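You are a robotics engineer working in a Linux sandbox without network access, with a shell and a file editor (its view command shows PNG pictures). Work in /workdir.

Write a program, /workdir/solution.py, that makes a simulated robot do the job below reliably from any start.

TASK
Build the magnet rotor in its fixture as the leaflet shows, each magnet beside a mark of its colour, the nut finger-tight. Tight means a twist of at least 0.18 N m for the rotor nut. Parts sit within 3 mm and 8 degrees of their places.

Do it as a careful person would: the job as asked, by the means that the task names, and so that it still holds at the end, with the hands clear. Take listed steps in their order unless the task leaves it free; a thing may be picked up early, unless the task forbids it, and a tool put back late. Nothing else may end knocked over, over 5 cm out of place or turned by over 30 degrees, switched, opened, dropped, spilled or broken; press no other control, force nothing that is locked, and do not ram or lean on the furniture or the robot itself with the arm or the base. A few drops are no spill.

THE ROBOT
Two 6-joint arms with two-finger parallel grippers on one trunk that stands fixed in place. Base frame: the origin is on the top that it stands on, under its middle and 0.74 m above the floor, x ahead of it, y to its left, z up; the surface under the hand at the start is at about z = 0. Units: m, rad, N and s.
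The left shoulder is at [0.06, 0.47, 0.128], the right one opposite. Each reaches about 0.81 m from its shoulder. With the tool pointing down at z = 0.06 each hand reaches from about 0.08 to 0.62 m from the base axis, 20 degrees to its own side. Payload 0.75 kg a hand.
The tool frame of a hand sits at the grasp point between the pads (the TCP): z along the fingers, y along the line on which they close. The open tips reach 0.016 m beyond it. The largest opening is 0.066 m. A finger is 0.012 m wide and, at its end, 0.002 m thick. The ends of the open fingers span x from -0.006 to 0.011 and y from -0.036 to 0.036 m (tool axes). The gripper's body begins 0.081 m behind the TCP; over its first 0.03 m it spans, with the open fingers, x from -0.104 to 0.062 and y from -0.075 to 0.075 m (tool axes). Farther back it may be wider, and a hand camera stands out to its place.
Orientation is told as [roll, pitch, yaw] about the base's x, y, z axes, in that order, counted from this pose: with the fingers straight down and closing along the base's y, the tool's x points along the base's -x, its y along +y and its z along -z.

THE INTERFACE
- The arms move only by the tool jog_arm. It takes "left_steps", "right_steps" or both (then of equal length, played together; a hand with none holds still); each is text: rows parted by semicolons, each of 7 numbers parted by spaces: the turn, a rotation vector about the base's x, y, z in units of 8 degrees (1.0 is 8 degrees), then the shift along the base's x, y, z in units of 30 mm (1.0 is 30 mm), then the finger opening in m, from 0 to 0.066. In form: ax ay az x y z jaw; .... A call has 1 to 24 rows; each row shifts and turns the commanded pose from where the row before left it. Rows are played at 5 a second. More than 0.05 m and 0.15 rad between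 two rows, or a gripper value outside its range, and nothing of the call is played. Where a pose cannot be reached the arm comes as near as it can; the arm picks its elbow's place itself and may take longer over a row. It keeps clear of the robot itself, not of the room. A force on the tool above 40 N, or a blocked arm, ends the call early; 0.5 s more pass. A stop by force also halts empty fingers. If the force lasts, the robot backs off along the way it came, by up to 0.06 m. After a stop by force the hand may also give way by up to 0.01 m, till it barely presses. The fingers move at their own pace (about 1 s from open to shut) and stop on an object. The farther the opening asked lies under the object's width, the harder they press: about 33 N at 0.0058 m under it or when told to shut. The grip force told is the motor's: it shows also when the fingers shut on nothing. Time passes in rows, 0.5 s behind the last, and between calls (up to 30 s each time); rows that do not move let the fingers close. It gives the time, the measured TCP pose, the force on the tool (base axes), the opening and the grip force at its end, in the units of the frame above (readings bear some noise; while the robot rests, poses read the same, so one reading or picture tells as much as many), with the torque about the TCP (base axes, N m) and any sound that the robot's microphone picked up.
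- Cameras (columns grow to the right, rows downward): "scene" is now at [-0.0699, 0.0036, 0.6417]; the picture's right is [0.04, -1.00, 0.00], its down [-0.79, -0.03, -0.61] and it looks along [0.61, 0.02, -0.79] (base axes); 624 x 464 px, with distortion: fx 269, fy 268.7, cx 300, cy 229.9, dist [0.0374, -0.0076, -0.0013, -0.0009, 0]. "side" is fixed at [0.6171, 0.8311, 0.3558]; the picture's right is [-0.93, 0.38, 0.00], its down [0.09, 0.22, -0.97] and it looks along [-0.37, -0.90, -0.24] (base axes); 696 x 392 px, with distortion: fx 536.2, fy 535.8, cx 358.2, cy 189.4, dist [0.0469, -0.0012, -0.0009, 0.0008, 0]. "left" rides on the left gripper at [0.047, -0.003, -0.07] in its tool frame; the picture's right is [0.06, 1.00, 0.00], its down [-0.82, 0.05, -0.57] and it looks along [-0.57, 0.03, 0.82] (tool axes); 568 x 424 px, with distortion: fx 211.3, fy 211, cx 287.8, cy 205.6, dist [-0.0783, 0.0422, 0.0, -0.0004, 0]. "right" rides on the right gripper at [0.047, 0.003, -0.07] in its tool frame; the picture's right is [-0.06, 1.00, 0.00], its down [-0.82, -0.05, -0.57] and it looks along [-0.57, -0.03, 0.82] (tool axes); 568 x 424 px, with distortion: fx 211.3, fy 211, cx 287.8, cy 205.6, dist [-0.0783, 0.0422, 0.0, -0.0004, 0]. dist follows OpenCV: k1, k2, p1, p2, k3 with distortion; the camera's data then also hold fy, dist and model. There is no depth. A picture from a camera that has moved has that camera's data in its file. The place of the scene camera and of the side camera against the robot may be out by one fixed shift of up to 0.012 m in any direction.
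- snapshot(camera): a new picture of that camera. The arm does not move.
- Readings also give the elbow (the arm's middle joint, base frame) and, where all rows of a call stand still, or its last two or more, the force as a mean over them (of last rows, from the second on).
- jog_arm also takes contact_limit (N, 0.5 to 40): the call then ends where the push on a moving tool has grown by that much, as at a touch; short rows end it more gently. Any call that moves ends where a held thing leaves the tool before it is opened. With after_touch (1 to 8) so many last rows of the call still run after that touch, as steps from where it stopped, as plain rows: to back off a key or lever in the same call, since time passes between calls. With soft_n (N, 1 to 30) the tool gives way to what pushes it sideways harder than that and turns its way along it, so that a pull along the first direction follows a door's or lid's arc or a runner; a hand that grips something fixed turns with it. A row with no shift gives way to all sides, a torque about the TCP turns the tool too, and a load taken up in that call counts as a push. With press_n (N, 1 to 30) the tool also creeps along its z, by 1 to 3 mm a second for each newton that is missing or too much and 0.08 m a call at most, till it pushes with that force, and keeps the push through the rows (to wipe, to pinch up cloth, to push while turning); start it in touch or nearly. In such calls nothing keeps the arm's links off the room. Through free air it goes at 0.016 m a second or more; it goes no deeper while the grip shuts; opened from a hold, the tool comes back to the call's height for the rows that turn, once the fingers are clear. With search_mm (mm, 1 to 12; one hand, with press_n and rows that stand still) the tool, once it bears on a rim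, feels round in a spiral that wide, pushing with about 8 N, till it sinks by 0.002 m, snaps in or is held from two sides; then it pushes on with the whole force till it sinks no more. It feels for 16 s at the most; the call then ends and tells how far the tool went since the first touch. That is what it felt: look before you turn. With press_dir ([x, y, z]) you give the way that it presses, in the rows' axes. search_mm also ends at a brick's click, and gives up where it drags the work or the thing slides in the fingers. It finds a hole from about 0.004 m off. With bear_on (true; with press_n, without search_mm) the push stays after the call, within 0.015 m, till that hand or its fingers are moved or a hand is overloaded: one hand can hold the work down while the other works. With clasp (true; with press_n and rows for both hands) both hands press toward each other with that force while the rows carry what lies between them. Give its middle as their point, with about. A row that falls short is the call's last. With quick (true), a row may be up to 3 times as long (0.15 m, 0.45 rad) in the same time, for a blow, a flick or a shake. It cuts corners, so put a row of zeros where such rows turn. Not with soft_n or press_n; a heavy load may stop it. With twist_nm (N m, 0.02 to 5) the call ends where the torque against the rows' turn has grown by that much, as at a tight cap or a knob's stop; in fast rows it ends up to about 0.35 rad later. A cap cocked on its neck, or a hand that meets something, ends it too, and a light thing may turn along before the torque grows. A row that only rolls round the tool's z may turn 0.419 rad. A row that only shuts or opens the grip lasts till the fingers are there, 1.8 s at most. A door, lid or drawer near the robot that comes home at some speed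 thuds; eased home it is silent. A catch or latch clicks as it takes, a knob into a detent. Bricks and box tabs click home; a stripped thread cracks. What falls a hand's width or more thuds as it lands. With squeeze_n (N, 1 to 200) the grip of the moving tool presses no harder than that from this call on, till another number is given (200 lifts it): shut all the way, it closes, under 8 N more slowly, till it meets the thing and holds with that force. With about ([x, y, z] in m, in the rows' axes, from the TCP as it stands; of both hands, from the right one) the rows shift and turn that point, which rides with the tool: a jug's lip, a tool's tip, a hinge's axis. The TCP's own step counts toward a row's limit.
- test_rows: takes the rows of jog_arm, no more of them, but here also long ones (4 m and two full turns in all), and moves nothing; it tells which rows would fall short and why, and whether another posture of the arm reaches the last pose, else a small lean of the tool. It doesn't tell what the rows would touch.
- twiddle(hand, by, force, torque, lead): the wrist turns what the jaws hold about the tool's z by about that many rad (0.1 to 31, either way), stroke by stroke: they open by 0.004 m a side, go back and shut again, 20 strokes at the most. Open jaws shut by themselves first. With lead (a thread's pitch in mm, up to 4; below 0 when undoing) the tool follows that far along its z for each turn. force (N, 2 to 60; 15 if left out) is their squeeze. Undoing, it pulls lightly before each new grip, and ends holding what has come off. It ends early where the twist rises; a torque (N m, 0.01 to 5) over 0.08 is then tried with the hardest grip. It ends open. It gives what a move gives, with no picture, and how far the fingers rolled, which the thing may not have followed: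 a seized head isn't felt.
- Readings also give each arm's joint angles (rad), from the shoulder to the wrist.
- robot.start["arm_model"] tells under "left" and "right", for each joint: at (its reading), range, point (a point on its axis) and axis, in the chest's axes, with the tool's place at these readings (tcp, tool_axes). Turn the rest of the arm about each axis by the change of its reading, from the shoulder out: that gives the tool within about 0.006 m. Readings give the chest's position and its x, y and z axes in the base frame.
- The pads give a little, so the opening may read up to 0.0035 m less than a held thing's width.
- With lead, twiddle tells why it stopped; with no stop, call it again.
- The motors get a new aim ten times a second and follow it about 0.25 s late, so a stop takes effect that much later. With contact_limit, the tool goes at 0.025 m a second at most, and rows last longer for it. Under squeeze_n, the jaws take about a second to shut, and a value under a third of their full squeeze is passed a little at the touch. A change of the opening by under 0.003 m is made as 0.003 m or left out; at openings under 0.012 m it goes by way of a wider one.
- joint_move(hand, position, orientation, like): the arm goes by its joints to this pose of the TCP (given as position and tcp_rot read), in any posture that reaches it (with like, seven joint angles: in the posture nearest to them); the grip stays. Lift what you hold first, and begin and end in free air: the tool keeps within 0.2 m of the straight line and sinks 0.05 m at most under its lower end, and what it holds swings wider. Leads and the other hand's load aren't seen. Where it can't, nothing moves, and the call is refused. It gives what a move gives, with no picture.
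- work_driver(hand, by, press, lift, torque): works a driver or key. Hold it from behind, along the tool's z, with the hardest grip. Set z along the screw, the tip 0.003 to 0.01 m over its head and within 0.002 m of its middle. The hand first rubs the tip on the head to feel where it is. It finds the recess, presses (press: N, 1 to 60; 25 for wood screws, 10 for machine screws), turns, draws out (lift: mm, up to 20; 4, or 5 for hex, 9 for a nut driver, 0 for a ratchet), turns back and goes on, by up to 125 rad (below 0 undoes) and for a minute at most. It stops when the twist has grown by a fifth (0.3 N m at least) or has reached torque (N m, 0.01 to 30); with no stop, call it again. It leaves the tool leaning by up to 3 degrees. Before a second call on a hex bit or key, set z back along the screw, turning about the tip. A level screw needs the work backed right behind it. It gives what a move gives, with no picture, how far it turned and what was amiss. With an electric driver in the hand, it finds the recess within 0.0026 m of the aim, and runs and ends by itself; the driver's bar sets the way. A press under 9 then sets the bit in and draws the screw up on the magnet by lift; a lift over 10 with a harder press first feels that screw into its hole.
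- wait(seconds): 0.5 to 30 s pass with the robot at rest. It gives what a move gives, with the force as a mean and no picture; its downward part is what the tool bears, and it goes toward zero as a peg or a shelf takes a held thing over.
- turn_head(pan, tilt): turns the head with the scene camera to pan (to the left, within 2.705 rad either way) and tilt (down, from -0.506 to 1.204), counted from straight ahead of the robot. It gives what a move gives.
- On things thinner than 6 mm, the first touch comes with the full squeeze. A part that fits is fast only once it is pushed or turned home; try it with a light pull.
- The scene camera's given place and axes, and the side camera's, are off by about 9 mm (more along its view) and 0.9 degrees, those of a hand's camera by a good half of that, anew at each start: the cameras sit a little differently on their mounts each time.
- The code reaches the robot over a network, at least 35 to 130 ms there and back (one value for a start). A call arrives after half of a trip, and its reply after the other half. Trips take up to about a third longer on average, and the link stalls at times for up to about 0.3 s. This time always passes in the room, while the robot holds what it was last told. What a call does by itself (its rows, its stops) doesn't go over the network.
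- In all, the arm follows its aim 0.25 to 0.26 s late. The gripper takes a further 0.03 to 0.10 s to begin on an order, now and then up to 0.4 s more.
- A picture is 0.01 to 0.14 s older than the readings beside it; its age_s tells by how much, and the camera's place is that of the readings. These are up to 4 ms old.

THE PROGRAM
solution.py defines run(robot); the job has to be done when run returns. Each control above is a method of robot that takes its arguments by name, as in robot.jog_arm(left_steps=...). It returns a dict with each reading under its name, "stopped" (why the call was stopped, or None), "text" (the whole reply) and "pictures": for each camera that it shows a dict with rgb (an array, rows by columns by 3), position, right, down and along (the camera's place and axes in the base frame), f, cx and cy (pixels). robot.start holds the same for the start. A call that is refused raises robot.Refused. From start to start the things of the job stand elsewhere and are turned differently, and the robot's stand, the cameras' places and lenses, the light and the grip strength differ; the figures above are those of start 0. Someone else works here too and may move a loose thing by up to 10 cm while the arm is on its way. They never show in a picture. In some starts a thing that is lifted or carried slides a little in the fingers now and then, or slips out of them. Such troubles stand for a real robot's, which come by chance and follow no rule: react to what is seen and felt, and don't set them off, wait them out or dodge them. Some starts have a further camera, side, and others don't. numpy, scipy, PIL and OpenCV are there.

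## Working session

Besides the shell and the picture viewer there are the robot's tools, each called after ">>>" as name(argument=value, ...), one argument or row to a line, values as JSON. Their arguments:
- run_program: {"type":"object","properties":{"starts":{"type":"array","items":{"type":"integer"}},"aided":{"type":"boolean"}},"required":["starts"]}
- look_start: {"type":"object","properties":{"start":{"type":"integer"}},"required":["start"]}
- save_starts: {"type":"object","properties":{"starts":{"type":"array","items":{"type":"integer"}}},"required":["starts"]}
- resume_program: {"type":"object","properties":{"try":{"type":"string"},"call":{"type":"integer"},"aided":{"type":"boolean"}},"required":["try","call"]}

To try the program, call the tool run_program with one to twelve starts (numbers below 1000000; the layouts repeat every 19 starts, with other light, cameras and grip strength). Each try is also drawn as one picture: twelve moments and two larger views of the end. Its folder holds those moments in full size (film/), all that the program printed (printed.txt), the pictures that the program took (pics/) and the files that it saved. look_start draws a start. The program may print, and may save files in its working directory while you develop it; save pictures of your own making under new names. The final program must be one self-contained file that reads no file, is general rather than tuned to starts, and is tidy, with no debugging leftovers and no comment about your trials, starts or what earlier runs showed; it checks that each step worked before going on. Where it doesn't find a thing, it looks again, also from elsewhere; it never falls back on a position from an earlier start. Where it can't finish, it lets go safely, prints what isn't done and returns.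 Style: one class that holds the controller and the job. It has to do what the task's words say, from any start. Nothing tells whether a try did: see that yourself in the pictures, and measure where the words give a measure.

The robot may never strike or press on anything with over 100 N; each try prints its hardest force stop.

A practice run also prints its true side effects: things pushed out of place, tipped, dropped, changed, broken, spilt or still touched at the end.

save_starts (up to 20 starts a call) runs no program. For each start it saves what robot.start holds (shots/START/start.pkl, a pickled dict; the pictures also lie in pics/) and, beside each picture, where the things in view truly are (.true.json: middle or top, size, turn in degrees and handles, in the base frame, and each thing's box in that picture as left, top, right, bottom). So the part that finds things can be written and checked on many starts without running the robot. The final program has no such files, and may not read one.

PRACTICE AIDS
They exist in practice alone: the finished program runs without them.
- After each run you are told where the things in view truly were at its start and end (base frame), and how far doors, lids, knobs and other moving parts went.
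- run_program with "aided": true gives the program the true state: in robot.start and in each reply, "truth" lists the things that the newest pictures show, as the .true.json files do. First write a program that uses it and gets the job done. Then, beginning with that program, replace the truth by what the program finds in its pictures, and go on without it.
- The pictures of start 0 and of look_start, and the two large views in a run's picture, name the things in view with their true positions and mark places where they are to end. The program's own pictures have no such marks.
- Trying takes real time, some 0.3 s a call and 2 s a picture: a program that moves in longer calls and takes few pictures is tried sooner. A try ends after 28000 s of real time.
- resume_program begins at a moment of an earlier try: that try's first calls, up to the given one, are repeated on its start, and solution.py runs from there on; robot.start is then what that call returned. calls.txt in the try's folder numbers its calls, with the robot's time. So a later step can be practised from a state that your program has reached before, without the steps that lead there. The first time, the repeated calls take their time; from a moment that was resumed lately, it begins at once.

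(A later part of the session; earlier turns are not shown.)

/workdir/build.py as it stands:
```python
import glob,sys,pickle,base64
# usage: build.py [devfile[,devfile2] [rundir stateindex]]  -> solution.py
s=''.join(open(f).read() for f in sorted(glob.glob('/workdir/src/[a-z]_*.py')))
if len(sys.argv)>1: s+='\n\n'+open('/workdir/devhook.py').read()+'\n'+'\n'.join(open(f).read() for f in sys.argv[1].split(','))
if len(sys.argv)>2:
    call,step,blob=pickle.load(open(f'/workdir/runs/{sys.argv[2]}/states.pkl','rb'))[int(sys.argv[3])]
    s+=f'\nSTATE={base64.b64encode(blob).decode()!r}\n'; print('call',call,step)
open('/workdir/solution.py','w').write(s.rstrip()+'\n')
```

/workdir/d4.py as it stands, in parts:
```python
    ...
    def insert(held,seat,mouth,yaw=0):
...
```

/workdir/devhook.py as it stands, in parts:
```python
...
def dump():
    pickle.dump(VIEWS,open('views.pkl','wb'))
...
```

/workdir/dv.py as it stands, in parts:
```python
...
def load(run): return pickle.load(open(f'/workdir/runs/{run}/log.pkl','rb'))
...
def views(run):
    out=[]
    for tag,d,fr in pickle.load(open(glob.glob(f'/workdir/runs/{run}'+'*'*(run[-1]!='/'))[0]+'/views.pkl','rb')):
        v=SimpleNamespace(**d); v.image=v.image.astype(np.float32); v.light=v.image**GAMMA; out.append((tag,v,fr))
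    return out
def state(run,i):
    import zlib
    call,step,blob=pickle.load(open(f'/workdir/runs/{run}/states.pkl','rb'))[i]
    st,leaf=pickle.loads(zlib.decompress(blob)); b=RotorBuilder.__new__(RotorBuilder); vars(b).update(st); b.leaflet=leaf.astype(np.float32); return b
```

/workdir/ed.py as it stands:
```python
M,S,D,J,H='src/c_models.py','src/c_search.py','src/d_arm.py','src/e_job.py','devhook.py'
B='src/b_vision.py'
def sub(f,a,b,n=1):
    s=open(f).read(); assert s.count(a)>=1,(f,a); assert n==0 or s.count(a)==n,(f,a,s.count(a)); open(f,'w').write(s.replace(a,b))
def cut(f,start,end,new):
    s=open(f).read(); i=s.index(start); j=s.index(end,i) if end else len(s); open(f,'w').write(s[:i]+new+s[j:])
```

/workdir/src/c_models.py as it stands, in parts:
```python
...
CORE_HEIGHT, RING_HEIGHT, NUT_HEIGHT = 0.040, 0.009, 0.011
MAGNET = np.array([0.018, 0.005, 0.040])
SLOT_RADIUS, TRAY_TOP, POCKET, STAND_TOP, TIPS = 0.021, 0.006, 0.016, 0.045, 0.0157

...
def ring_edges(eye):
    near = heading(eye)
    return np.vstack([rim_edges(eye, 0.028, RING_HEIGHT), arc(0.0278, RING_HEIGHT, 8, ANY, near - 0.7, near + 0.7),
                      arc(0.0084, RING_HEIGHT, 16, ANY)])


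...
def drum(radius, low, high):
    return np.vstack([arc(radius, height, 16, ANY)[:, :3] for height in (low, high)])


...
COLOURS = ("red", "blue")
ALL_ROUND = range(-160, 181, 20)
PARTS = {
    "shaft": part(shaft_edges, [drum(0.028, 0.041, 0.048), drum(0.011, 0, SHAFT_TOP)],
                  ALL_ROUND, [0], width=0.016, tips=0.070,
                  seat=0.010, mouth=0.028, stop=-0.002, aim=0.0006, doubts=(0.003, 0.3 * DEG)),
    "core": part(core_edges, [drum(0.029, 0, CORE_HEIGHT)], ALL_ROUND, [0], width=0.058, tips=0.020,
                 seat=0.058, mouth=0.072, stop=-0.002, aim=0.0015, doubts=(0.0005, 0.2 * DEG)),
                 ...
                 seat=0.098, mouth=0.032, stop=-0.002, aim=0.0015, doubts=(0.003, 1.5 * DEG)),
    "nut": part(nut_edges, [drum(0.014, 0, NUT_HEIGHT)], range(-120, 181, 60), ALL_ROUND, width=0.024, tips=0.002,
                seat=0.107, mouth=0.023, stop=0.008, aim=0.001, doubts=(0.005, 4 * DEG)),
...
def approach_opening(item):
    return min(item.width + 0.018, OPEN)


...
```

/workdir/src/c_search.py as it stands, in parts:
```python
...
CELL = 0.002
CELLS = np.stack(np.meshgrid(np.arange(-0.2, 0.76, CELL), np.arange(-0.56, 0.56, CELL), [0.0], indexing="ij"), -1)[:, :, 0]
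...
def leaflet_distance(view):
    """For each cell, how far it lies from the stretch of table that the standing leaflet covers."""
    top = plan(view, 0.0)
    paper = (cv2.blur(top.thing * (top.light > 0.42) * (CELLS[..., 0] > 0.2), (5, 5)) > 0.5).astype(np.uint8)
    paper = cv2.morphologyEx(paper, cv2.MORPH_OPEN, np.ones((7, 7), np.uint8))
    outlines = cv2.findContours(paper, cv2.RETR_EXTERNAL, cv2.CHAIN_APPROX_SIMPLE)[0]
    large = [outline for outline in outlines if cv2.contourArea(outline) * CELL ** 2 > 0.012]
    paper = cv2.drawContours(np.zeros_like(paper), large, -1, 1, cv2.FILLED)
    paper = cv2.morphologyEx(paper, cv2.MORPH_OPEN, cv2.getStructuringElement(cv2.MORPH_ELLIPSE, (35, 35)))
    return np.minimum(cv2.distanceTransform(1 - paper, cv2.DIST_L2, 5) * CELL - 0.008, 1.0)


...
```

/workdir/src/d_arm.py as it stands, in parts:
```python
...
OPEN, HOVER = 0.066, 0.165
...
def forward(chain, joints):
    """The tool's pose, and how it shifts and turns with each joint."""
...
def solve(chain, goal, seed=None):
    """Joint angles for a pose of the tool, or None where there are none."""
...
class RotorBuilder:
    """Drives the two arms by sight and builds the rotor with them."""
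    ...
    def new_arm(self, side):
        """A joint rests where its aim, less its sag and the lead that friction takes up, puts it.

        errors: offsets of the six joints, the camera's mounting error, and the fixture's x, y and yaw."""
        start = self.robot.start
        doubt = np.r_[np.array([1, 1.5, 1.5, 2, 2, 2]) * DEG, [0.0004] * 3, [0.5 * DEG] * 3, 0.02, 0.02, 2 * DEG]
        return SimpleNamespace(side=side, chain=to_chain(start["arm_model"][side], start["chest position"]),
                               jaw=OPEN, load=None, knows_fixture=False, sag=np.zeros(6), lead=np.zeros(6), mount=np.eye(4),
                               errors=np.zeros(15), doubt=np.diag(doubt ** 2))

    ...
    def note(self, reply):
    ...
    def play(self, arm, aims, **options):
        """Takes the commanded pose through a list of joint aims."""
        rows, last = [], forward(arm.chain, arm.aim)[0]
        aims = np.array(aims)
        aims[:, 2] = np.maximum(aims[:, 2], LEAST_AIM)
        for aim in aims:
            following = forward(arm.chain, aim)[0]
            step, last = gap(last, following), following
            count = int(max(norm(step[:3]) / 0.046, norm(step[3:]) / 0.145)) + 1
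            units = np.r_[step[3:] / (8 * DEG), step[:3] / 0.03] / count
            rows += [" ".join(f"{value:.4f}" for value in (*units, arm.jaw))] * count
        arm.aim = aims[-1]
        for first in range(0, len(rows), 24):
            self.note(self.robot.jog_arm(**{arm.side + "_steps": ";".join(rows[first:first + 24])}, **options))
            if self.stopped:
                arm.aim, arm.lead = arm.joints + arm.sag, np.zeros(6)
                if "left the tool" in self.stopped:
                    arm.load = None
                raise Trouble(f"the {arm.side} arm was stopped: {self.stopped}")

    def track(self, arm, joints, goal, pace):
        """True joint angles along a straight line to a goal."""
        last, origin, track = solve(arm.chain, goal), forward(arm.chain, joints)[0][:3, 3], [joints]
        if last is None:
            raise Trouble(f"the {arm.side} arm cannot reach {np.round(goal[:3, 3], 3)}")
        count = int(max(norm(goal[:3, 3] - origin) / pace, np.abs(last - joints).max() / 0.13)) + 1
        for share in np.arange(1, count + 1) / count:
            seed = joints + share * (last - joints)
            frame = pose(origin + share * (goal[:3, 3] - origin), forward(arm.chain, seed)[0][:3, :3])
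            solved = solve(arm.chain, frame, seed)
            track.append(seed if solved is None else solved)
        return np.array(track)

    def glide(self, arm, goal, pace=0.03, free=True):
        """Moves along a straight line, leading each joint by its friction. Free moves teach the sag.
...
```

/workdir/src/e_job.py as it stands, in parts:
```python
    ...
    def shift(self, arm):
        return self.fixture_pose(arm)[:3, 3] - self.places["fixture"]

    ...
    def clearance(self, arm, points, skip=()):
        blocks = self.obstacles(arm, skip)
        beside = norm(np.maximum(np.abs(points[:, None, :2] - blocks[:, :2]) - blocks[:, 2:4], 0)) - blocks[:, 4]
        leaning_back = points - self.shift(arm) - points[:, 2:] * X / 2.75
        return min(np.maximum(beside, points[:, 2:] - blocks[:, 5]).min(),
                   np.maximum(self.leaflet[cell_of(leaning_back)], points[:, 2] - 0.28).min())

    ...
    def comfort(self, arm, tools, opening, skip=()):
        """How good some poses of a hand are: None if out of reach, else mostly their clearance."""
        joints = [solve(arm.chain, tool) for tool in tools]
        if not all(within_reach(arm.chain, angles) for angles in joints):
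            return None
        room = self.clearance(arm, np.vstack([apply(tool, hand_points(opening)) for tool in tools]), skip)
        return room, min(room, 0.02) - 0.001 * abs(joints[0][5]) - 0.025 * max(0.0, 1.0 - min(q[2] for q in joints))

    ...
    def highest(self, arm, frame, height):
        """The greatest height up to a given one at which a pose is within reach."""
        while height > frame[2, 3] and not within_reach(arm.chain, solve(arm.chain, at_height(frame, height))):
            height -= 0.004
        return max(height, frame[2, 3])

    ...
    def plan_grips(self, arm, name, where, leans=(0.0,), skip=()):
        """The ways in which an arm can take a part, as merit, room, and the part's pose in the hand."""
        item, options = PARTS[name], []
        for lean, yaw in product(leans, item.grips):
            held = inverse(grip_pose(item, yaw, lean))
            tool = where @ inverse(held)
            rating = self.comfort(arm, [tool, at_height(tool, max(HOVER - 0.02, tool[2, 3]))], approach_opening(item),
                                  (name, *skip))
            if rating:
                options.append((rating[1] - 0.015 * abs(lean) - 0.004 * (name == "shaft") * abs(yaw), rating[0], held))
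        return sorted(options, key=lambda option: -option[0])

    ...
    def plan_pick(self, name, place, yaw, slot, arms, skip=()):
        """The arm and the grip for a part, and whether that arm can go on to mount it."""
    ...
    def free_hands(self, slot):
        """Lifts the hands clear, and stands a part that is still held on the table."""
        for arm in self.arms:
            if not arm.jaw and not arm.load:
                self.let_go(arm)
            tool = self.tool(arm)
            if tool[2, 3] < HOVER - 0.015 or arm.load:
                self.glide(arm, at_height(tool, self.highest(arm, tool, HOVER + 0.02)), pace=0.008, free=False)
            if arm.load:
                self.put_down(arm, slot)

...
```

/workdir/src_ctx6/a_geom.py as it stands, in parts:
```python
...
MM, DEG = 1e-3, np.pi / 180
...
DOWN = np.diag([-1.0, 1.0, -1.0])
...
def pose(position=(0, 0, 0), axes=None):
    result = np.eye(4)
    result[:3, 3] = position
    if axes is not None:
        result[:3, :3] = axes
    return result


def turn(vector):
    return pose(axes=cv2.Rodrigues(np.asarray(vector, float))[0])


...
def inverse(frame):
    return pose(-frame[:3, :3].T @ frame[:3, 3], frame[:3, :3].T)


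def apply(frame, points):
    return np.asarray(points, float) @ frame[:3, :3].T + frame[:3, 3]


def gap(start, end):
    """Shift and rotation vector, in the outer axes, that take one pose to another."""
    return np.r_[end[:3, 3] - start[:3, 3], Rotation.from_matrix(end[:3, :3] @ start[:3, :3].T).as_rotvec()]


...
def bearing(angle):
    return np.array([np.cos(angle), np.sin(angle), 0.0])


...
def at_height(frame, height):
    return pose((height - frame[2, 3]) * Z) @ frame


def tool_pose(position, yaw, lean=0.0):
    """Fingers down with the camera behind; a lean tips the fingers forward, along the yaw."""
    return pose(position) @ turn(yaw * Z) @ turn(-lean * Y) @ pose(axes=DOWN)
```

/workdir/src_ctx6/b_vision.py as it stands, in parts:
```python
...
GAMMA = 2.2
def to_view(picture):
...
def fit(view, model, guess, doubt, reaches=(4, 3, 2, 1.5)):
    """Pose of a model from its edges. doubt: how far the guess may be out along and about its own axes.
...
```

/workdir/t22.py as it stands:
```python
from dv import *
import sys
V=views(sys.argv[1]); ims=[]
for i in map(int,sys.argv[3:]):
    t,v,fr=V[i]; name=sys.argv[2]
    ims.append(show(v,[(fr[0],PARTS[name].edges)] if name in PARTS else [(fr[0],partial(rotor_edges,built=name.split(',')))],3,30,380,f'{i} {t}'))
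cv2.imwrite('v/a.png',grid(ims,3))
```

View /workdir/v/a.png

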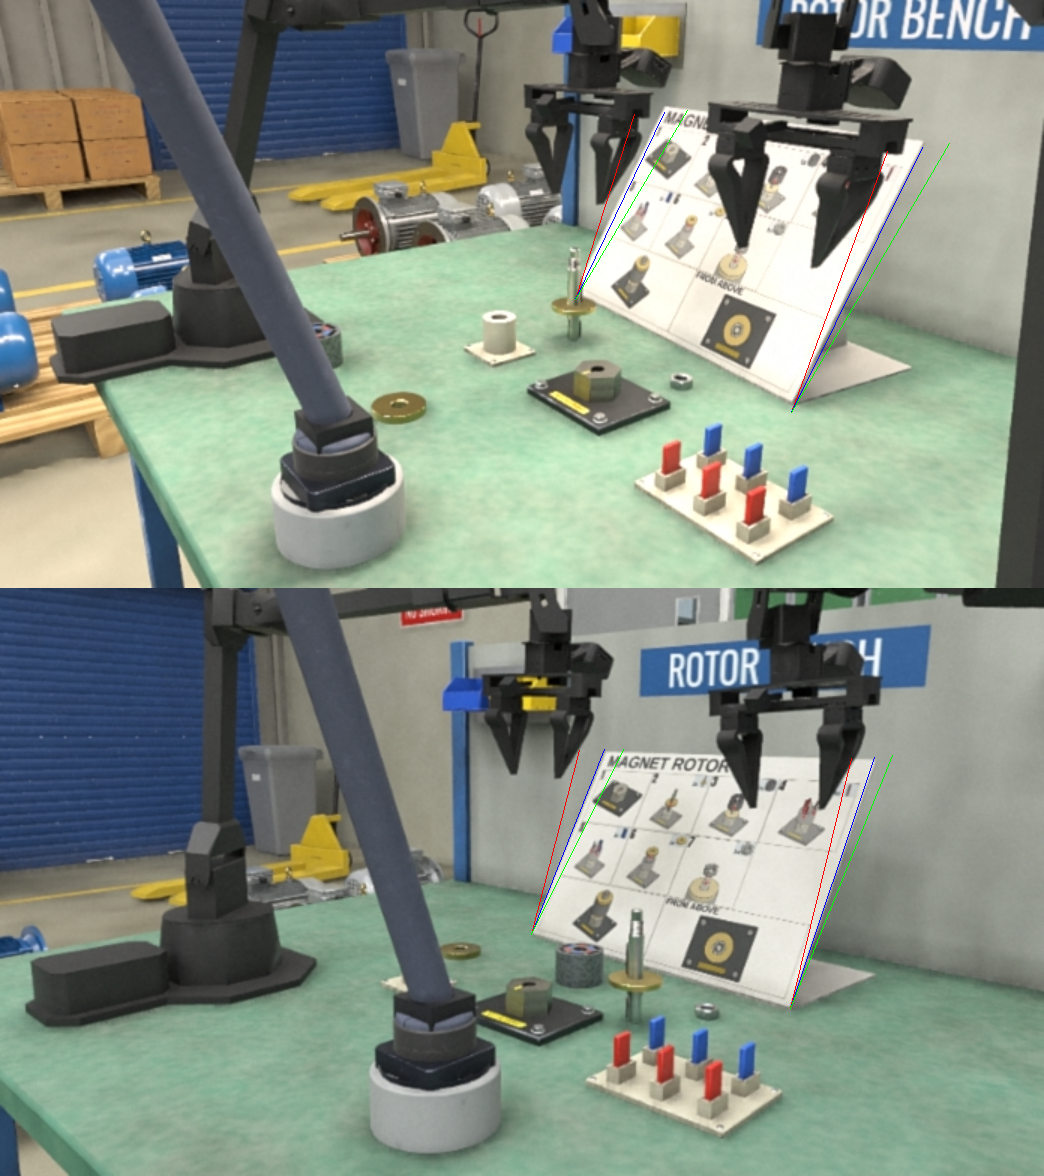

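```bash
cd /workdir && cp -r src src_ctx7 && python - <<'E'
from ed import *
sub(S,'''    """For each cell, how far it lies from the stretch of table that the standing leaflet covers."""''','''    """For each cell, how far it lies outside the stretch of table that the standing leaflet covers."""''')
sub(S,'''    return np.minimum(cv2.distanceTransform(1 - paper, cv2.DIST_L2, 5) * CELL - 0.008, 1.0)''',
'''    outside, inside = (np.minimum(cv2.distanceTransform(cells, cv2.DIST_L2, 5), 500) for cells in (1 - paper, paper))
    return (outside - inside) * CELL - 0.008''')
sub(J,"points - self.shift(arm) - points[:, 2:] * X / 2.75","points - self.shift(arm) - points[:, 2:] * X * np.tan(LEAFLET_LEAN)")
sub(M,"SLOT_RADIUS, TRAY_TOP,","LEAFLET_LEAN = 29 * DEG\nSLOT_RADIUS, TRAY_TOP,")
sub(M,'''drum(0.014, 0, NUT_HEIGHT)], range(-120, 181, 60), ALL_ROUND''','''drum(0.014, 0, NUT_HEIGHT)], range(-165, 181, 15), ALL_ROUND''')
sub(J,'''                options.append((rating[1] - 0.015 * abs(lean) - 0.004 * (name == "shaft") * abs(yaw), rating[0], held))''',
'''                askew = {"shaft": abs(yaw), "nut": 2 * abs(np.sin(3 * yaw))}.get(name, 0.0)
                options.append((rating[1] - 0.015 * abs(lean) - 0.004 * askew, rating[0], held))''')
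sub(J,'''        return room, min(room, 0.02) - 0.001 * abs(joints[0][5]) - 0.025 * max(0.0, 1.0 - min(q[2] for q in joints))''',
'''        stretch = max(0.0, 1.0 - min(angles[2] for angles in joints))
        return room, min(4 * room - 0.018, room, 0.02) - 0.001 * abs(joints[0][5]) - 0.025 * stretch''')
E
cat > t26.py <<'E'
from dv import *
import json,time,sys
b=state('035_start31',22)
FX={0:(.21,-.1),1:(.16,.05),2:(.11,0),3:(.21,.1),4:(.31,-.05),5:(.21,-.05),6:(.31,0),7:(.21,.05),8:(.36,.05),9:(.31,0),10:(.21,-.05),11:(.26,-.05),12:(.31,.05),13:(.21,0),14:(.26,.1),15:(.11,.05),16:(.26,-.1),17:(.16,-.05),18:(.31,0)}
def setup(s):
    T={}
    for f in glob.glob(f'shots/{s}/pics/*.true.json'):
        d=json.load(open(f)); d=d if isinstance(d,list) else d.get('things',d)
        for t in d: T[t['name']]=t
    paper=np.zeros(CELLS.shape[:2],np.uint8)
    if 'leaflet' in T:
        t=T['leaflet']; L=apply(inverse(pose([*t['centre'][:2],0])@turn(t['yaw']*DEG*Z)),CELLS)
        paper=((abs(L[...,0])<.21+.3*np.maximum(L[...,1]+.0965,0))&(L[...,1]>-.0965)).astype(np.uint8)
    o,i=(np.minimum(cv2.distanceTransform(c,cv2.DIST_L2,5),500) for c in (1-paper,paper)); b.leaflet=(o-i)*CELL-.008
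    f=np.array([*FX[s],0.]); b.places={'fixture':f,'tray':f+[-.037,-.21,0]}
    st=pickle.load(open(f'shots/{s}/start.pkl','rb')); v=to_view(st['pictures']['scene'])
    for a in b.arms: a.errors[:]=0; a.errors[12:14]=f[:2]
    return T
def best(name,p,yaw):
    b.places[name]=p
    try: arm,held,direct=b.plan_pick(name,p,yaw,None,b.arms)
    except Trouble: return None
    tool=pose(p)@turn(yaw*Z)@inverse(held)
    room=b.comfort(arm,[tool,at_height(tool,HOVER-.02)],approach_opening(PARTS[name]),(name,))[0]
    return round(room*1e3),arm.side[0],direct,round(np.degrees(np.arccos(-held[2,2]))),round(solve(arm.chain,tool)[2],2)
if __name__=='__main__':
  for s in range(19):
    T=setup(s); out=[]
    for name,key,mounted in (('ring','balance ring',['shaft','core']),('nut','rotor nut',['shaft','core','ring'])):
        b.mounted=mounted; t0=time.time()
        b.places['nut']=np.array([*T['rotor nut']['centre'][:2],0])
        out.append((name,best(name,np.array([*T[key]['centre'][:2],0]),T[key]['yaw']*DEG),round(time.time()-t0,1))); b.places.pop(name)
    print(s,out)
E
python t26.py
```

```text
0 [('ring', (160, 'l', False, 0, np.float64(2.08)), 2.5), ('nut', (9, 'r', True, 0, np.float64(2.22)), 0.5)]
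1 [('ring', (29, 'l', True, 0, np.float64(1.67)), 0.4), ('nut', (10, 'l', True, 0, np.float64(1.15)), 0.3)]
2 [('ring', (28, 'r', True, 0, np.float64(1.33)), 0.2), ('nut', (33, 'r', True, 0, np.float64(2.28)), 0.5)]
3 [('ring', (64, 'l', True, 0, np.float64(2.26)), 0.4), ('nut', (20, 'r', False, 0, np.float64(1.19)), 2.4)]
4 [('ring', (18, 'r', False, 32, np.float64(1.06)), 2.3), ('nut', (21, 'r', True, 0, np.float64(1.87)), 0.5)]
5 [('ring', (69, 'l', True, 0, np.float64(2.52)), 0.5), ('nut', (6, 'r', True, 0, np.float64(1.65)), 0.5)]
6 [('ring', (127, 'l', True, 0, np.float64(2.21)), 0.4), ('nut', (42, 'r', True, 0, np.float64(1.44)), 0.5)]
7 [('ring', (43, 'r', True, 0, np.float64(1.4)), 0.4), ('nut', (30, 'r', True, 0, np.float64(2.17)), 0.6)]
8 [('ring', (76, 'l', True, 0, np.float64(2.14)), 0.4), ('nut', (21, 'r', False, 0, np.float64(1.55)), 3.1)]
9 [('ring', (110, 'l', True, 0, np.float64(2.34)), 0.4), ('nut', (13, 'r', False, 17, np.float64(1.85)), 2.3)]
10 [('ring', (116, 'l', True, 0, np.float64(2.36)), 0.5), ('nut', (25, 'r', True, 0, np.float64(1.98)), 0.6)]
11 [('ring', (11, 'r', True, 0, np.float64(1.06)), 0.3), ('nut', (34, 'r', True, 0, np.float64(1.67)), 0.6)]
12 [('ring', (68, 'l', True, 0, np.float64(2.15)), 0.5), ('nut', (4, 'r', False, 32, np.float64(1.27)), 3.1)]
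13 [('ring', (84, 'l', True, 0, np.float64(2.24)), 0.4), ('nut', (17, 'r', True, 0, np.float64(1.85)), 0.5)]
14 [('ring', (21, 'l', False, 17, np.float64(1.44)), 2.0), ('nut', (33, 'l', True, 0, np.float64(0.97)), 0.5)]
15 [('ring', (50, 'l', True, 0, np.float64(2.46)), 0.4), ('nut', (10, 'l', False, 32, np.float64(1.41)), 1.4)]
16 [('ring', (107, 'l', False, 0, np.float64(1.86)), 2.3), ('nut', (6, 'r', True, 0, np.float64(2.19)), 0.5)]
17 [('ring', (33, 'l', True, 0, np.float64(2.08)), 0.3), ('nut', (16, 'r', True, 0, np.float64(2.53)), 0.6)]
18 [('ring', (63, 'l', True, 0, np.float64(2.05)), 0.4), ('nut', (8, 'r', False, 17, np.float64(1.83)), 2.4)]
```

```bash
cd /workdir && cat > t27.py <<'E'
from t26 import *
for s in map(int,sys.argv[1:]):
  T=setup(s); f=b.places['fixture']
  for name,mounted in (('ring',['shaft','core']),('nut',['shaft','core','ring'])):
    b.mounted=mounted; out=[]; r=PARTS[name].radius+.008
    for a in range(0,360,30):
        d=bearing(a*DEG); k=min((.05+r)/max(abs(d[0]),1e-6),(.06+r)/max(abs(d[1]),1e-6)); p=f+k*d
        res=best(name,p,0.3); b.places.pop(name,None)
        out.append(f'{a}:'+('--' if res is None else f'{res[0]}{res[1]}{res[3]}'))
    print(s,name,' '.join(out),flush=True)
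E
python t27.py 12 8 & python t27.py 15 5 > v/o2.txt; wait; cat v/o2.txt
```

```text
12 ring 0:7l17 30:4l0 60:16l0 90:21l17 120:15l0 150:11l0 180:17l17 210:4l0 240:16l0 270:13r17 300:19r17 330:3r17
12 nut 0:6l32 30:8l32 60:4l0 90:9l17 120:6l0 150:8l17 180:11r32 210:8l17 240:4l0 270:9r17 300:10r17 330:-1r32
8 ring 0:4l32 30:4l0 60:16l0 90:21l17 120:15l0 150:11l0 180:17l17 210:4l0 240:16r0 270:13r17 300:14r17 330:0r32
8 nut 0:-1l32 30:-1l0 60:4l0 90:9l17 120:6l0 150:8l17 180:11r32 210:8l17 240:13r17 270:9r17 300:10r17 330:-1r32
15 ring 0:17l17 30:4l0 60:16l0 90:21l17 120:16l0 150:15l32 180:-4l32 210:-24r32 240:3r17 270:12r17 300:16l0 330:11l0
15 nut 0:11l32 30:8l17 60:4l0 90:13l32 120:6l0 150:3l32 180:-3l32 210:-17r17 240:0r32 270:8r17 300:6l0 330:8l17
5 ring 0:5r17 30:0l0 60:16l0 90:21l17 120:16r0 150:7r0 180:5r17 210:4r0 240:16r0 270:13r17 300:16r0 330:11r0
5 nut 0:3r17 30:7r17 60:4r0 90:13l32 120:6r0 150:3r17 180:3l17 210:8r17 240:4r0 270:9r17 300:6r0 330:7r17
```

```bash
cd /workdir && cat > d13.py <<'E'
def run(robot):
    b=RotorBuilder(robot)
    for arm in b.arms:
        s=np.sign(arm.chain.points[1,1])
        A=tool_pose([.24,s*.42,.25],0.); B_=tool_pose([.25,s*.2,.2],-s*.5)
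        def rd(t): print(arm.side,t,np.round(gap(forward(arm.chain,arm.aim)[0],arm.read)*([1e3]*3+[1/DEG]*3),1))
        def go(T): b.play(arm,list(b.track(arm,arm.aim,T,.03))+[solve(arm.chain,T)]*2)
        def jm(T):
            arm.aim=solve(arm.chain,T)
            r=b.note(robot.joint_move(hand=arm.side,position=[float(x) for x in T[:3,3]],orientation=[float(x) for x in Rotation.from_matrix(T[:3,:3]@DOWN).as_euler('xyz')],like=[float(x) for x in np.insert(arm.aim,2,0.)]))
            print(r['time_s'],r['text'][:150] if s<0 else '')
        go(A); rd('A'); go(B_); rd('B'); go(A); rd('A'); go(B_); rd('B')
        jm(A); rd('A jm'); go(B_); rd('B'); go(A); rd('A'); go(B_); rd('B')
        jm(B_); rd('B jm'); go(A); rd('A'); go(B_); rd('B'); go(A); rd('A')
E
python build.py d13.py
```

```text
(no output)
```

>>> run_program(
  starts=[31],
  aided=true,
)

```text
start 31: the program ran to its end; ended at 63 s after 24 calls; force stops 0; side effects: none; picture: runs/036_start31/film.png
truly, at the start (base frame, m): collared shaft middle [0.401, 0.202, 0.06], turned 57.0 degrees; rotor core middle [0.111, 0.323, 0.02], turned -139.0 degrees; red magnet middle [0.249, -0.116, 0.026], turned -90.0 degrees; blue magnet middle [0.301, -0.116, 0.026], turned -90.0 degrees; red magnet middle [0.249, -0.16, 0.026], turned -90.0 degrees; blue magnet middle [0.301, -0.16, 0.026], turned -90.0 degrees; red magnet middle [0.249, -0.204, 0.026], turned -90.0 degrees; blue magnet middle [0.301, -0.204, 0.026], turned -90.0 degrees; balance ring middle [0.13, 0.154, 0.005], turned 129.0 degrees; rotor nut middle [0.409, 0.023, 0.006], turned -75.0 degrees; leaflet middle [0.587, 0.118, 0.133], turned -97.0 degrees
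truly, at the end (base frame, m): collared shaft middle [0.401, 0.202, 0.06], turned 57.0 degrees; rotor core middle [0.111, 0.323, 0.02], turned -139.0 degrees; red magnet middle [0.249, -0.116, 0.026], turned -90.0 degrees; blue magnet middle [0.301, -0.116, 0.026], turned -90.0 degrees; red magnet middle [0.249, -0.16, 0.026], turned -90.0 degrees; blue magnet middle [0.301, -0.16, 0.026], turned -90.0 degrees; red magnet middle [0.249, -0.204, 0.026], turned -90.0 degrees; blue magnet middle [0.301, -0.204, 0.026], turned -90.0 degrees; balance ring middle [0.13, 0.154, 0.005], turned 129.0 degrees; rotor nut middle [0.409, 0.023, 0.006], turned -75.0 degrees
right A [ 0.7  2.4  7.2  0.5 -0.2  0. ]
right B [-2.1 -5.2  1.5  0.1  0.6 -0.3]
right A [-0.7  0.7  3.4  0.8 -0.5 -0.2]
right B [-0.5 -3.5  0.4 -0.2  0.6 -0.5]
13.4 time_s: 13.4
left_position: [0.3382, 0.098, 0.2229]
left_tcp_rot: [0.014, 0.009, -0.007]
left_wrist_force: [0.4, 0.3, -0.5]
left_moment: [-0.06, 0.05,
right A jm [ 2.7  0.7 -1.2 -0.2  0.4  0. ]
right B [-0.2 -3.2 -5.9 -0.9  0.6 -0.2]
right A [ 1.7  1.6 -0.6 -0.   0.2 -0. ]
right B [-2.  -5.  -4.4 -1.1  0.8 -0.3]
22.8 time_s: 22.8
left_position: [0.3382, 0.098, 0.2227]
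left_tcp_rot: [0.014, 0.009, -0.007]
left_wrist_force: [-0.6, 0.4, 0.6]
left_moment: [-0.03, -0.02
right B jm [-1.1 -3.7 -4.9 -0.8  0.7 -0.3]
right A [ 0.7 -1.  -2.  -0.   0.4  0.2]
right B [-4.6 -6.1 -6.9 -1.   0.8 -0.3]
right A [ 0.6  1.1 -3.9 -0.1  0.4  0.2]
left A [ 1.7 -1.7  6.8 -0.7 -0.3 -0. ]
left B [-2.4  6.4  4.8 -0.3  0.6  0.5]
left A [-2.2  0.9  4.7 -0.6  0.  -0.2]
left B [-2.2  6.   3.5 -0.4  0.5  0.2]
45.1 
left A jm [ 2.  -1.1 -2.3  0.   0.5  0. ]
left B [-2.8  3.5 -5.7  1.1  0.8  0.5]
left A [ 2.6 -1.3 -5.   0.2  0.8 -0.1]
left B [-1.4  4.  -4.9  0.9  0.6  0.2]
54.5 
left B jm [-1.3  3.8 -4.8  0.9  0.6  0.2]
left A [ 3.8  1.4 -3.1  0.2  0.7 -0.3]
left B [-2.1  3.5 -7.   1.1  0.7  0.2]
left A [ 1.2 -0.3 -3.5  0.3  0.8 -0. ]
```

```bash
cd /workdir && python - <<'E'
from ed import *
sub(D,'''                arm.aim, arm.lead = arm.joints + arm.sag, np.zeros(6)
''','''                arm.aim, arm.sag, arm.lead, arm.adrift = arm.joints.copy(), np.zeros(6), np.zeros(6), True
''')
sub(D,'''                               jaw=OPEN, load=None, knows_fixture=False, sag=np.zeros(6), lead=np.zeros(6), mount=np.eye(4),
                               errors=np.zeros(15), doubt=np.diag(doubt ** 2))''','''                               jaw=OPEN, load=None, knows_fixture=False, adrift=False, sag=np.zeros(6), lead=np.zeros(6),
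                               mount=np.eye(4), errors=np.zeros(15), doubt=np.diag(doubt ** 2))''')
sub(D,'''    def track(self, arm, joints, goal, pace):''','''    def renew_aim(self, arm):
        """A stop shifts the commanded pose by an unknown amount. This sets it to the aim again."""
        aim, arm.adrift = forward(arm.chain, arm.aim)[0], False
        angles = Rotation.from_matrix(aim[:3, :3] @ DOWN).as_euler("xyz")
        self.note(self.robot.joint_move(hand=arm.side, position=aim[:3, 3].tolist(), orientation=angles.tolist(),
                                        like=np.insert(arm.aim, 2, 0.0).tolist()))

    def track(self, arm, joints, goal, pace):''')
sub(J,'''            if tool[2, 3] < HOVER - 0.015 or arm.load:
                self.glide(arm, at_height(tool, self.highest(arm, tool, HOVER + 0.02)), pace=0.008, free=False)
''','''            if tool[2, 3] < HOVER - 0.015 or arm.load or arm.adrift:
                self.glide(arm, at_height(tool, self.highest(arm, tool, HOVER + 0.025)), pace=0.008, free=False)
            if arm.adrift:
                self.renew_aim(arm)
''')
E
python t22.py 035_start37 ring 122 123 125 133 141 153; python - <<'E'
from dv import *
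for r in ('035_start31','035_start37','035_start33'):
  for i in (2,6,14,20):
    b=state(r,i); print(r,i,[np.round(a.sag/DEG,1) for a in b.arms])
E
```

```text
035_start31 2 [array([ 0.1,  0.1,  1. , -0.3, -0.8,  0.2]), array([ 0. , -0.4, -0.3, -0.5,  0. ,  0.1])]
035_start31 6 [array([ 0.9, -0.1,  0.5, -0.5, -0.5,  0.9]), array([ 0.1, -0.5,  0.2, -0.5, -0.4,  0.3])]
035_start31 14 [array([ 1. , -0.1, -0.2, -0.1, -0.1,  1.2]), array([ 0.7, -2.2,  2.8, -1.5, -2.2,  1. ])]
035_start31 20 [array([ 1.6, -0.3, -0.1, -0.4,  0.1,  1.7]), array([ 0.7, -1.5,  1.8, -1. , -1.1,  1.2])]
035_start37 2 [array([-0.2,  0.4, -2.9,  0.3,  1.3, -0.2]), array([ 1.1,  0.6,  1.3, -0.7, -1.2,  1.2])]
035_start37 6 [array([ 0.3,  0.5, -0.2, -0.3, -0.5,  0.2]), array([-0.3, -2.7,  4.3,  0.8, -4.4,  0.3])]
035_start37 14 [array([-0.1, -2.2,  2.7, -0.2, -3.2,  0.1]), array([ 1.3, -0.2,  1.5, -0.8, -1.2,  1.4])]
035_start37 20 [array([ 0.1,  0.3, -0.3, -0.1, -0.4,  0.2]), array([ 1.1,  0.7,  0.1, -1.7, -1.2,  2.1])]
035_start33 2 [array([ 1.1,  0.5,  1. , -0.7, -1.2,  1.2]), array([-0.2, -0.3, -0.2,  0.8, -0.1, -0.5])]
035_start33 6 [array([ 1.5,  0.6, -0.1, -0.8, -0.8,  1.4]), array([ 0.1,  0.1, -0.7, -0. ,  0.4,  0.5])]
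035_start33 14 [array([ 0.8, -0.1,  0. , -0.7, -0.6,  0.7]), array([ 0.7, -0.8,  0.5, -1.2, -1.7,  1.3])]
035_start33 20 [array([ 1.1,  0.1, -0. , -0.9, -0.6,  0.9]), array([ 0.4,  0.1, -1.3, -0.5,  0.6,  0.4])]
```

View /workdir/v/a.png

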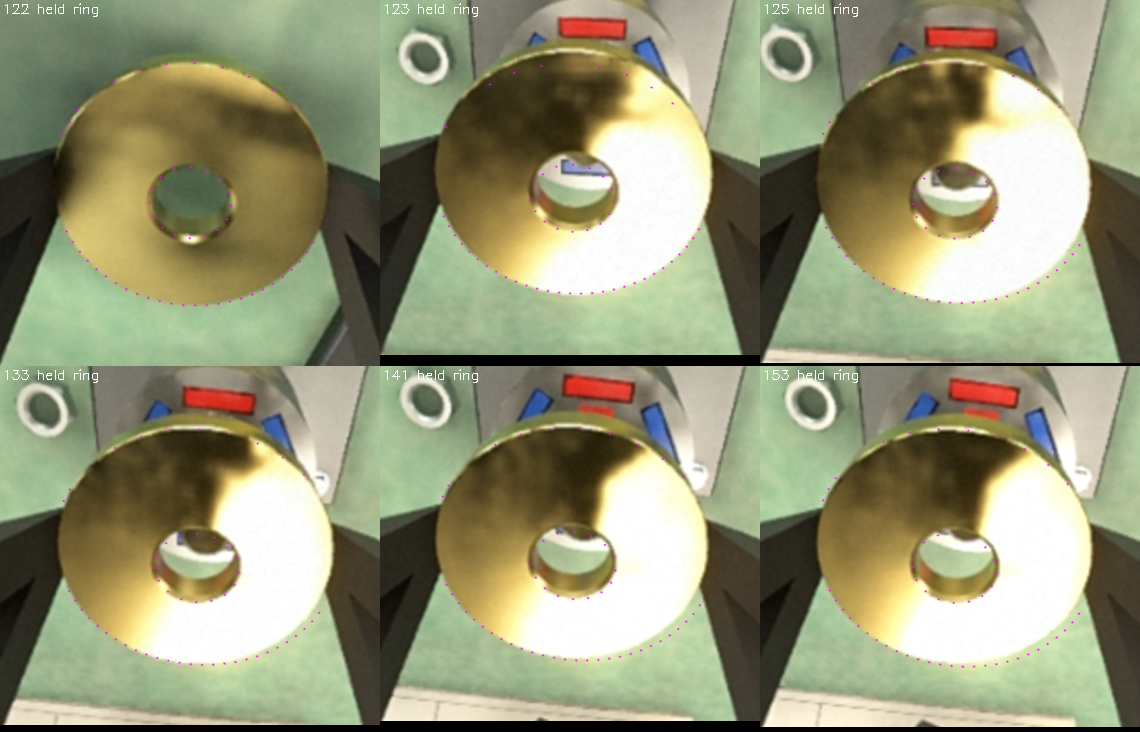

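```bash
cd /workdir && cat > t28.py <<'E'
from dv import *
import os
out=[]
for r in sorted(glob.glob('runs/032_*')+glob.glob('runs/035_*')):
    V=views(os.path.basename(r)+'/'); 
    for i,(t,v,fr) in enumerate(V):
        if t.startswith('held') and t[5:] not in COLOURS:
            v.image=v.image.astype(np.uint8); del v.light; out.append((r[5:],i,t[5:],v,fr))
pickle.dump(out,open('v/held.pkl','wb'))
for name in ('shaft','core','ring','nut'):
    print(name)
    rows={}
    for r,i,n,v,fr in out:
        if n!=name: continue
        h=inverse(fr[1])@fr[0]; ax=h[:3,2]; p=apply(h,(PARTS[n].tips+.004)*Z)
        rows.setdefault(r,[]).append(f'{p[1]*1e3:.1f}/{np.degrees(ax[1]):.1f}')
    for r,l in rows.items(): print('  ',r,' '.join(l[:9]))
E
python t28.py
```

```text
shaft
   032_start19 -0.1/-0.2 -0.0/-0.2 0.0/-0.3 0.1/-0.4 0.2/-0.5
   032_start20 0.2/-0.4 -0.3/0.3 -0.2/0.3
   032_start23 -0.0/0.4 -0.0/0.4 0.2/-0.0 0.0/0.1 0.1/0.0 0.1/0.0 0.1/0.0
   032_start26 0.1/0.3 0.0/0.2 0.0/0.2
   032_start29 0.1/-0.2 -0.1/0.1 -0.1/0.1
   032_start30 -0.0/-0.0 0.1/-0.1 0.1/-0.1 0.1/-0.0 0.1/-0.1
   035_start31 0.1/-0.1 0.2/-0.2 0.2/-0.2
   035_start32 0.1/0.1 0.2/-0.0 0.2/-0.0
   035_start33 -0.0/0.1 0.0/0.0 -0.0/0.1 -0.0/0.1 -0.0/0.1
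   035_start35 -0.1/1.0 0.1/0.6 0.1/0.6
   035_start36 -0.0/-0.1 0.0/-0.2 0.0/-0.1 -0.1/0.0 0.0/-0.1
   035_start37 0.3/0.0 0.0/0.3 0.0/0.3 -0.1/0.4 -0.1/0.4
core
   032_start19 -0.0/0.0 -0.0/-0.1 -0.0/-0.1 -0.0/-0.1
   032_start20 -0.1/0.2 -0.1/0.2 -0.1/0.2
   032_start23 -0.0/0.0 -0.0/0.0 0.0/0.0 0.1/-0.1 0.0/-0.0
   032_start26 0.0/-0.0 0.0/-0.1 0.0/-0.1
   032_start29 -0.1/0.3 -0.0/0.3 -0.0/0.3
   032_start30 0.2/-0.2 0.1/-0.1 -0.2/0.1 -0.2/0.1 -0.1/-0.3
   035_start31 0.0/-0.2 0.0/-0.1 0.0/-0.1
   035_start32 0.1/-0.3 0.1/-0.3 0.1/-0.2
   035_start33 0.0/0.1 0.0/0.3 0.1/0.3
   035_start35 -0.0/0.0 0.0/0.0 -0.0/0.2 -0.0/0.2 -0.0/0.2
   035_start36 -0.0/-0.1 -0.0/-0.1 -0.0/-0.1 -0.0/-0.1 -0.0/-0.1
   035_start37 0.1/0.2 0.1/0.2 0.1/0.3
ring
   032_start19 0.2/0.4 0.3/1.5 -0.2/-1.1 -0.4/-2.1 -0.9/-4.0
   032_start20 0.2/-0.2 -0.2/-0.4 -0.4/-0.5
   032_start23 -0.3/-1.2 0.1/-0.2 -0.0/1.0 0.5/0.3 0.6/0.7
   032_start26 0.2/0.4 -0.3/-0.5 -0.2/-0.4 -0.3/-0.4 -0.3/-0.6
   032_start29 -0.3/-1.2 -0.3/0.8 -0.3/1.0
   032_start30 -0.1/-0.3 -0.1/-1.1 -0.0/-0.9
   035_start31 -0.3/-0.6 -0.4/-2.3 -0.3/-2.2 -0.1/-1.5 -0.3/-2.0
   035_start32 0.1/-1.0 0.1/-0.8 -0.1/-1.6
   035_start33 0.1/1.0 0.1/0.6 -0.2/-1.0 -0.1/-1.8 -0.1/-1.6
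   035_start35 0.2/0.6 0.6/1.8 -0.1/0.7 0.3/-1.0 0.4/-0.9
   035_start36 -0.4/-0.8 -0.2/-1.8 -0.1/-0.5
   035_start37 -0.1/-1.6 -0.1/-0.7 0.4/-1.5 0.5/-1.9 0.5/-2.6 0.7/-2.9 0.4/-2.1 0.8/-2.7 0.6/-3.6
nut
   032_start19 0.1/-0.6 0.1/-0.6 0.2/-0.7
   032_start20 -0.1/-0.9 -0.1/-0.9 -0.1/-1.0
   032_start23 0.0/0.5 0.0/-0.1 0.1/-0.1
   032_start26 -0.0/0.3 -0.1/0.2 0.0/0.6 -0.0/0.5 -0.0/0.2
   032_start29 -0.1/0.1 -0.1/-0.0 -0.1/-0.3
   032_start30 -0.4/-0.3 -0.4/-0.4 -0.3/-1.2
   035_start31 -0.1/-0.4 -0.0/-0.5 0.0/-0.1 -0.0/-0.0 0.0/-0.4 0.0/-0.1 -0.0/-0.0
   035_start32 0.0/0.2 -0.0/0.7 0.0/0.7
   035_start33 0.1/-0.3 0.1/-0.5 0.2/-0.3
   035_start35 -0.0/0.2 0.0/0.2 0.0/0.2
   035_start36 -0.1/0.5 -0.0/0.3 -0.0/0.4
   035_start37 -0.1/-0.0 -0.1/-0.1 -0.2/0.6 -0.2/0.4 -0.2/0.1 -0.2/0.4 -0.2/0.5 -0.3/0.9 -0.3/1.6
```

```bash
cd /workdir && cat > t29.py <<'E'
from dv import *
import sys
out=pickle.load(open('v/held.pkl','rb'))
def pinched(held): return pose(held[:3,3]*[1,0,1])@turn(np.arctan2(held[0,2],held[2,2])*Y)
def anyring(eye):
    e=ring_edges(eye); e[:,6:]=0; return e
name=sys.argv[1]
for label,model in (('own',PARTS[name].edges),('any',anyring))[:1+(name=='ring')]:
    rows={}; H={}
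    for r,i,n,v,fr in out:
        if n!=name: continue
        v.image=v.image.astype(np.float32); v.light=v.image**GAMMA
        h=H.get(r,pinched(inverse(fr[1])@fr[0]))
        seen,q=fit(v,model,fr[1]@h,[.004,1e-4,.004,.002,.05,.002],(5,3,2,1.5))
        h=H[r]=pinched(inverse(fr[1])@seen); p=apply(h,.006*Z)
        rows.setdefault(r,[]).append(f'{p[0]*1e3:.1f},{p[2]*1e3:.1f},{np.degrees(np.arcsin(h[0,2])):.1f}|{q*100:.0f}')
    print(label)
    for r,l in rows.items(): print('  ',r[4:],' '.join(l[:8]))
E
python t29.py ring
```

```text
own
   start19 1.2,12.3,0.1|79 1.1,12.5,0.2|77 0.3,11.1,1.4|75 -0.1,11.6,1.7|68 -0.1,11.4,1.5|67
   start20 2.1,10.6,1.6|71 2.7,9.5,0.0|59 2.7,9.3,-0.2|56
   start23 0.8,13.0,-16.6|71 0.5,13.2,-15.7|84 1.2,10.4,-14.0|26 2.9,8.0,-13.6|23 3.8,5.0,-10.3|52
   start26 0.9,11.4,1.3|80 1.0,11.3,1.3|78 1.1,11.3,1.4|81 1.1,11.2,1.2|81 1.1,11.3,1.3|81
   start29 2.2,10.6,-0.1|84 1.5,11.5,0.3|50 1.4,11.8,0.1|45
   start30 1.7,11.3,0.7|79 1.6,11.3,1.6|74 1.6,11.3,1.5|67
   start31 3.7,10.3,0.9|77 3.8,10.1,1.5|75 3.9,9.6,0.8|77 3.8,10.0,-0.1|78 4.0,9.5,-1.0|70
   start32 1.1,11.2,0.9|87 1.0,11.4,1.0|76 1.1,10.9,0.0|79
   start33 2.7,12.2,20.6|90 1.8,14.7,20.5|87 1.2,15.6,19.4|34 1.4,16.3,18.6|38 1.1,16.1,16.5|47
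   start35 1.5,10.9,0.5|83 1.5,11.0,0.7|85 1.9,10.3,0.5|76 1.3,10.8,0.3|62 1.1,11.1,0.7|60
   start36 1.7,10.2,0.1|54 1.8,9.4,0.3|64 1.6,8.8,-2.1|65
   start37 1.1,10.4,0.1|73 0.9,9.8,-1.2|59 1.2,9.1,-2.3|57 0.7,10.0,-3.3|58 0.9,9.6,-3.8|51 0.9,9.8,-4.0|55 0.7,10.1,-3.4|58 0.8,9.9,-3.4|60
any
   start19 0.8,13.2,1.2|86 0.8,13.2,1.2|82 -0.2,11.4,0.9|78 0.0,11.3,1.1|80 0.0,11.2,1.0|82
   start20 2.0,10.8,0.2|83 1.8,10.9,-0.2|78 1.8,10.9,-0.1|80
   start23 0.7,13.2,-16.5|84 0.8,13.1,-16.6|88 2.7,11.9,-17.2|30 3.1,11.0,-17.3|24 3.4,10.5,-17.6|31
   start26 0.7,11.8,1.5|84 1.0,11.4,1.1|76 1.0,11.6,1.4|84 1.0,11.4,1.0|85 1.1,11.4,1.2|82
   start29 1.4,11.7,0.7|75 1.4,11.8,1.2|80 1.5,11.4,0.2|82
   start30 1.6,11.4,1.0|81 1.6,11.5,1.2|84 1.6,11.5,1.2|79
   start31 3.4,11.0,2.1|77 3.2,11.3,2.8|89 3.2,11.3,2.7|84 3.1,11.6,1.9|86 3.1,11.6,1.9|89
   start32 0.5,12.3,2.3|79 0.4,12.7,2.9|73 0.3,12.9,3.1|75
   start33 2.5,12.4,19.9|88 1.8,14.7,20.4|88 1.0,15.0,18.9|46 1.2,16.0,17.4|55 1.1,16.1,16.2|59
   start35 1.2,11.2,0.9|89 1.1,11.4,1.2|85 1.4,11.1,1.0|85 1.3,10.8,-0.1|80 1.2,10.8,-0.2|76
   start36 1.3,11.1,1.4|75 1.1,10.7,-0.0|80 1.1,10.6,-0.2|75
   start37 0.4,11.6,1.5|80 0.5,10.8,0.0|78 0.5,10.8,-0.1|76 0.5,10.7,-2.6|78 0.5,10.6,-2.8|76 0.5,10.7,-2.8|76 0.5,10.7,-2.8|74 0.5,10.7,-2.7|80
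```

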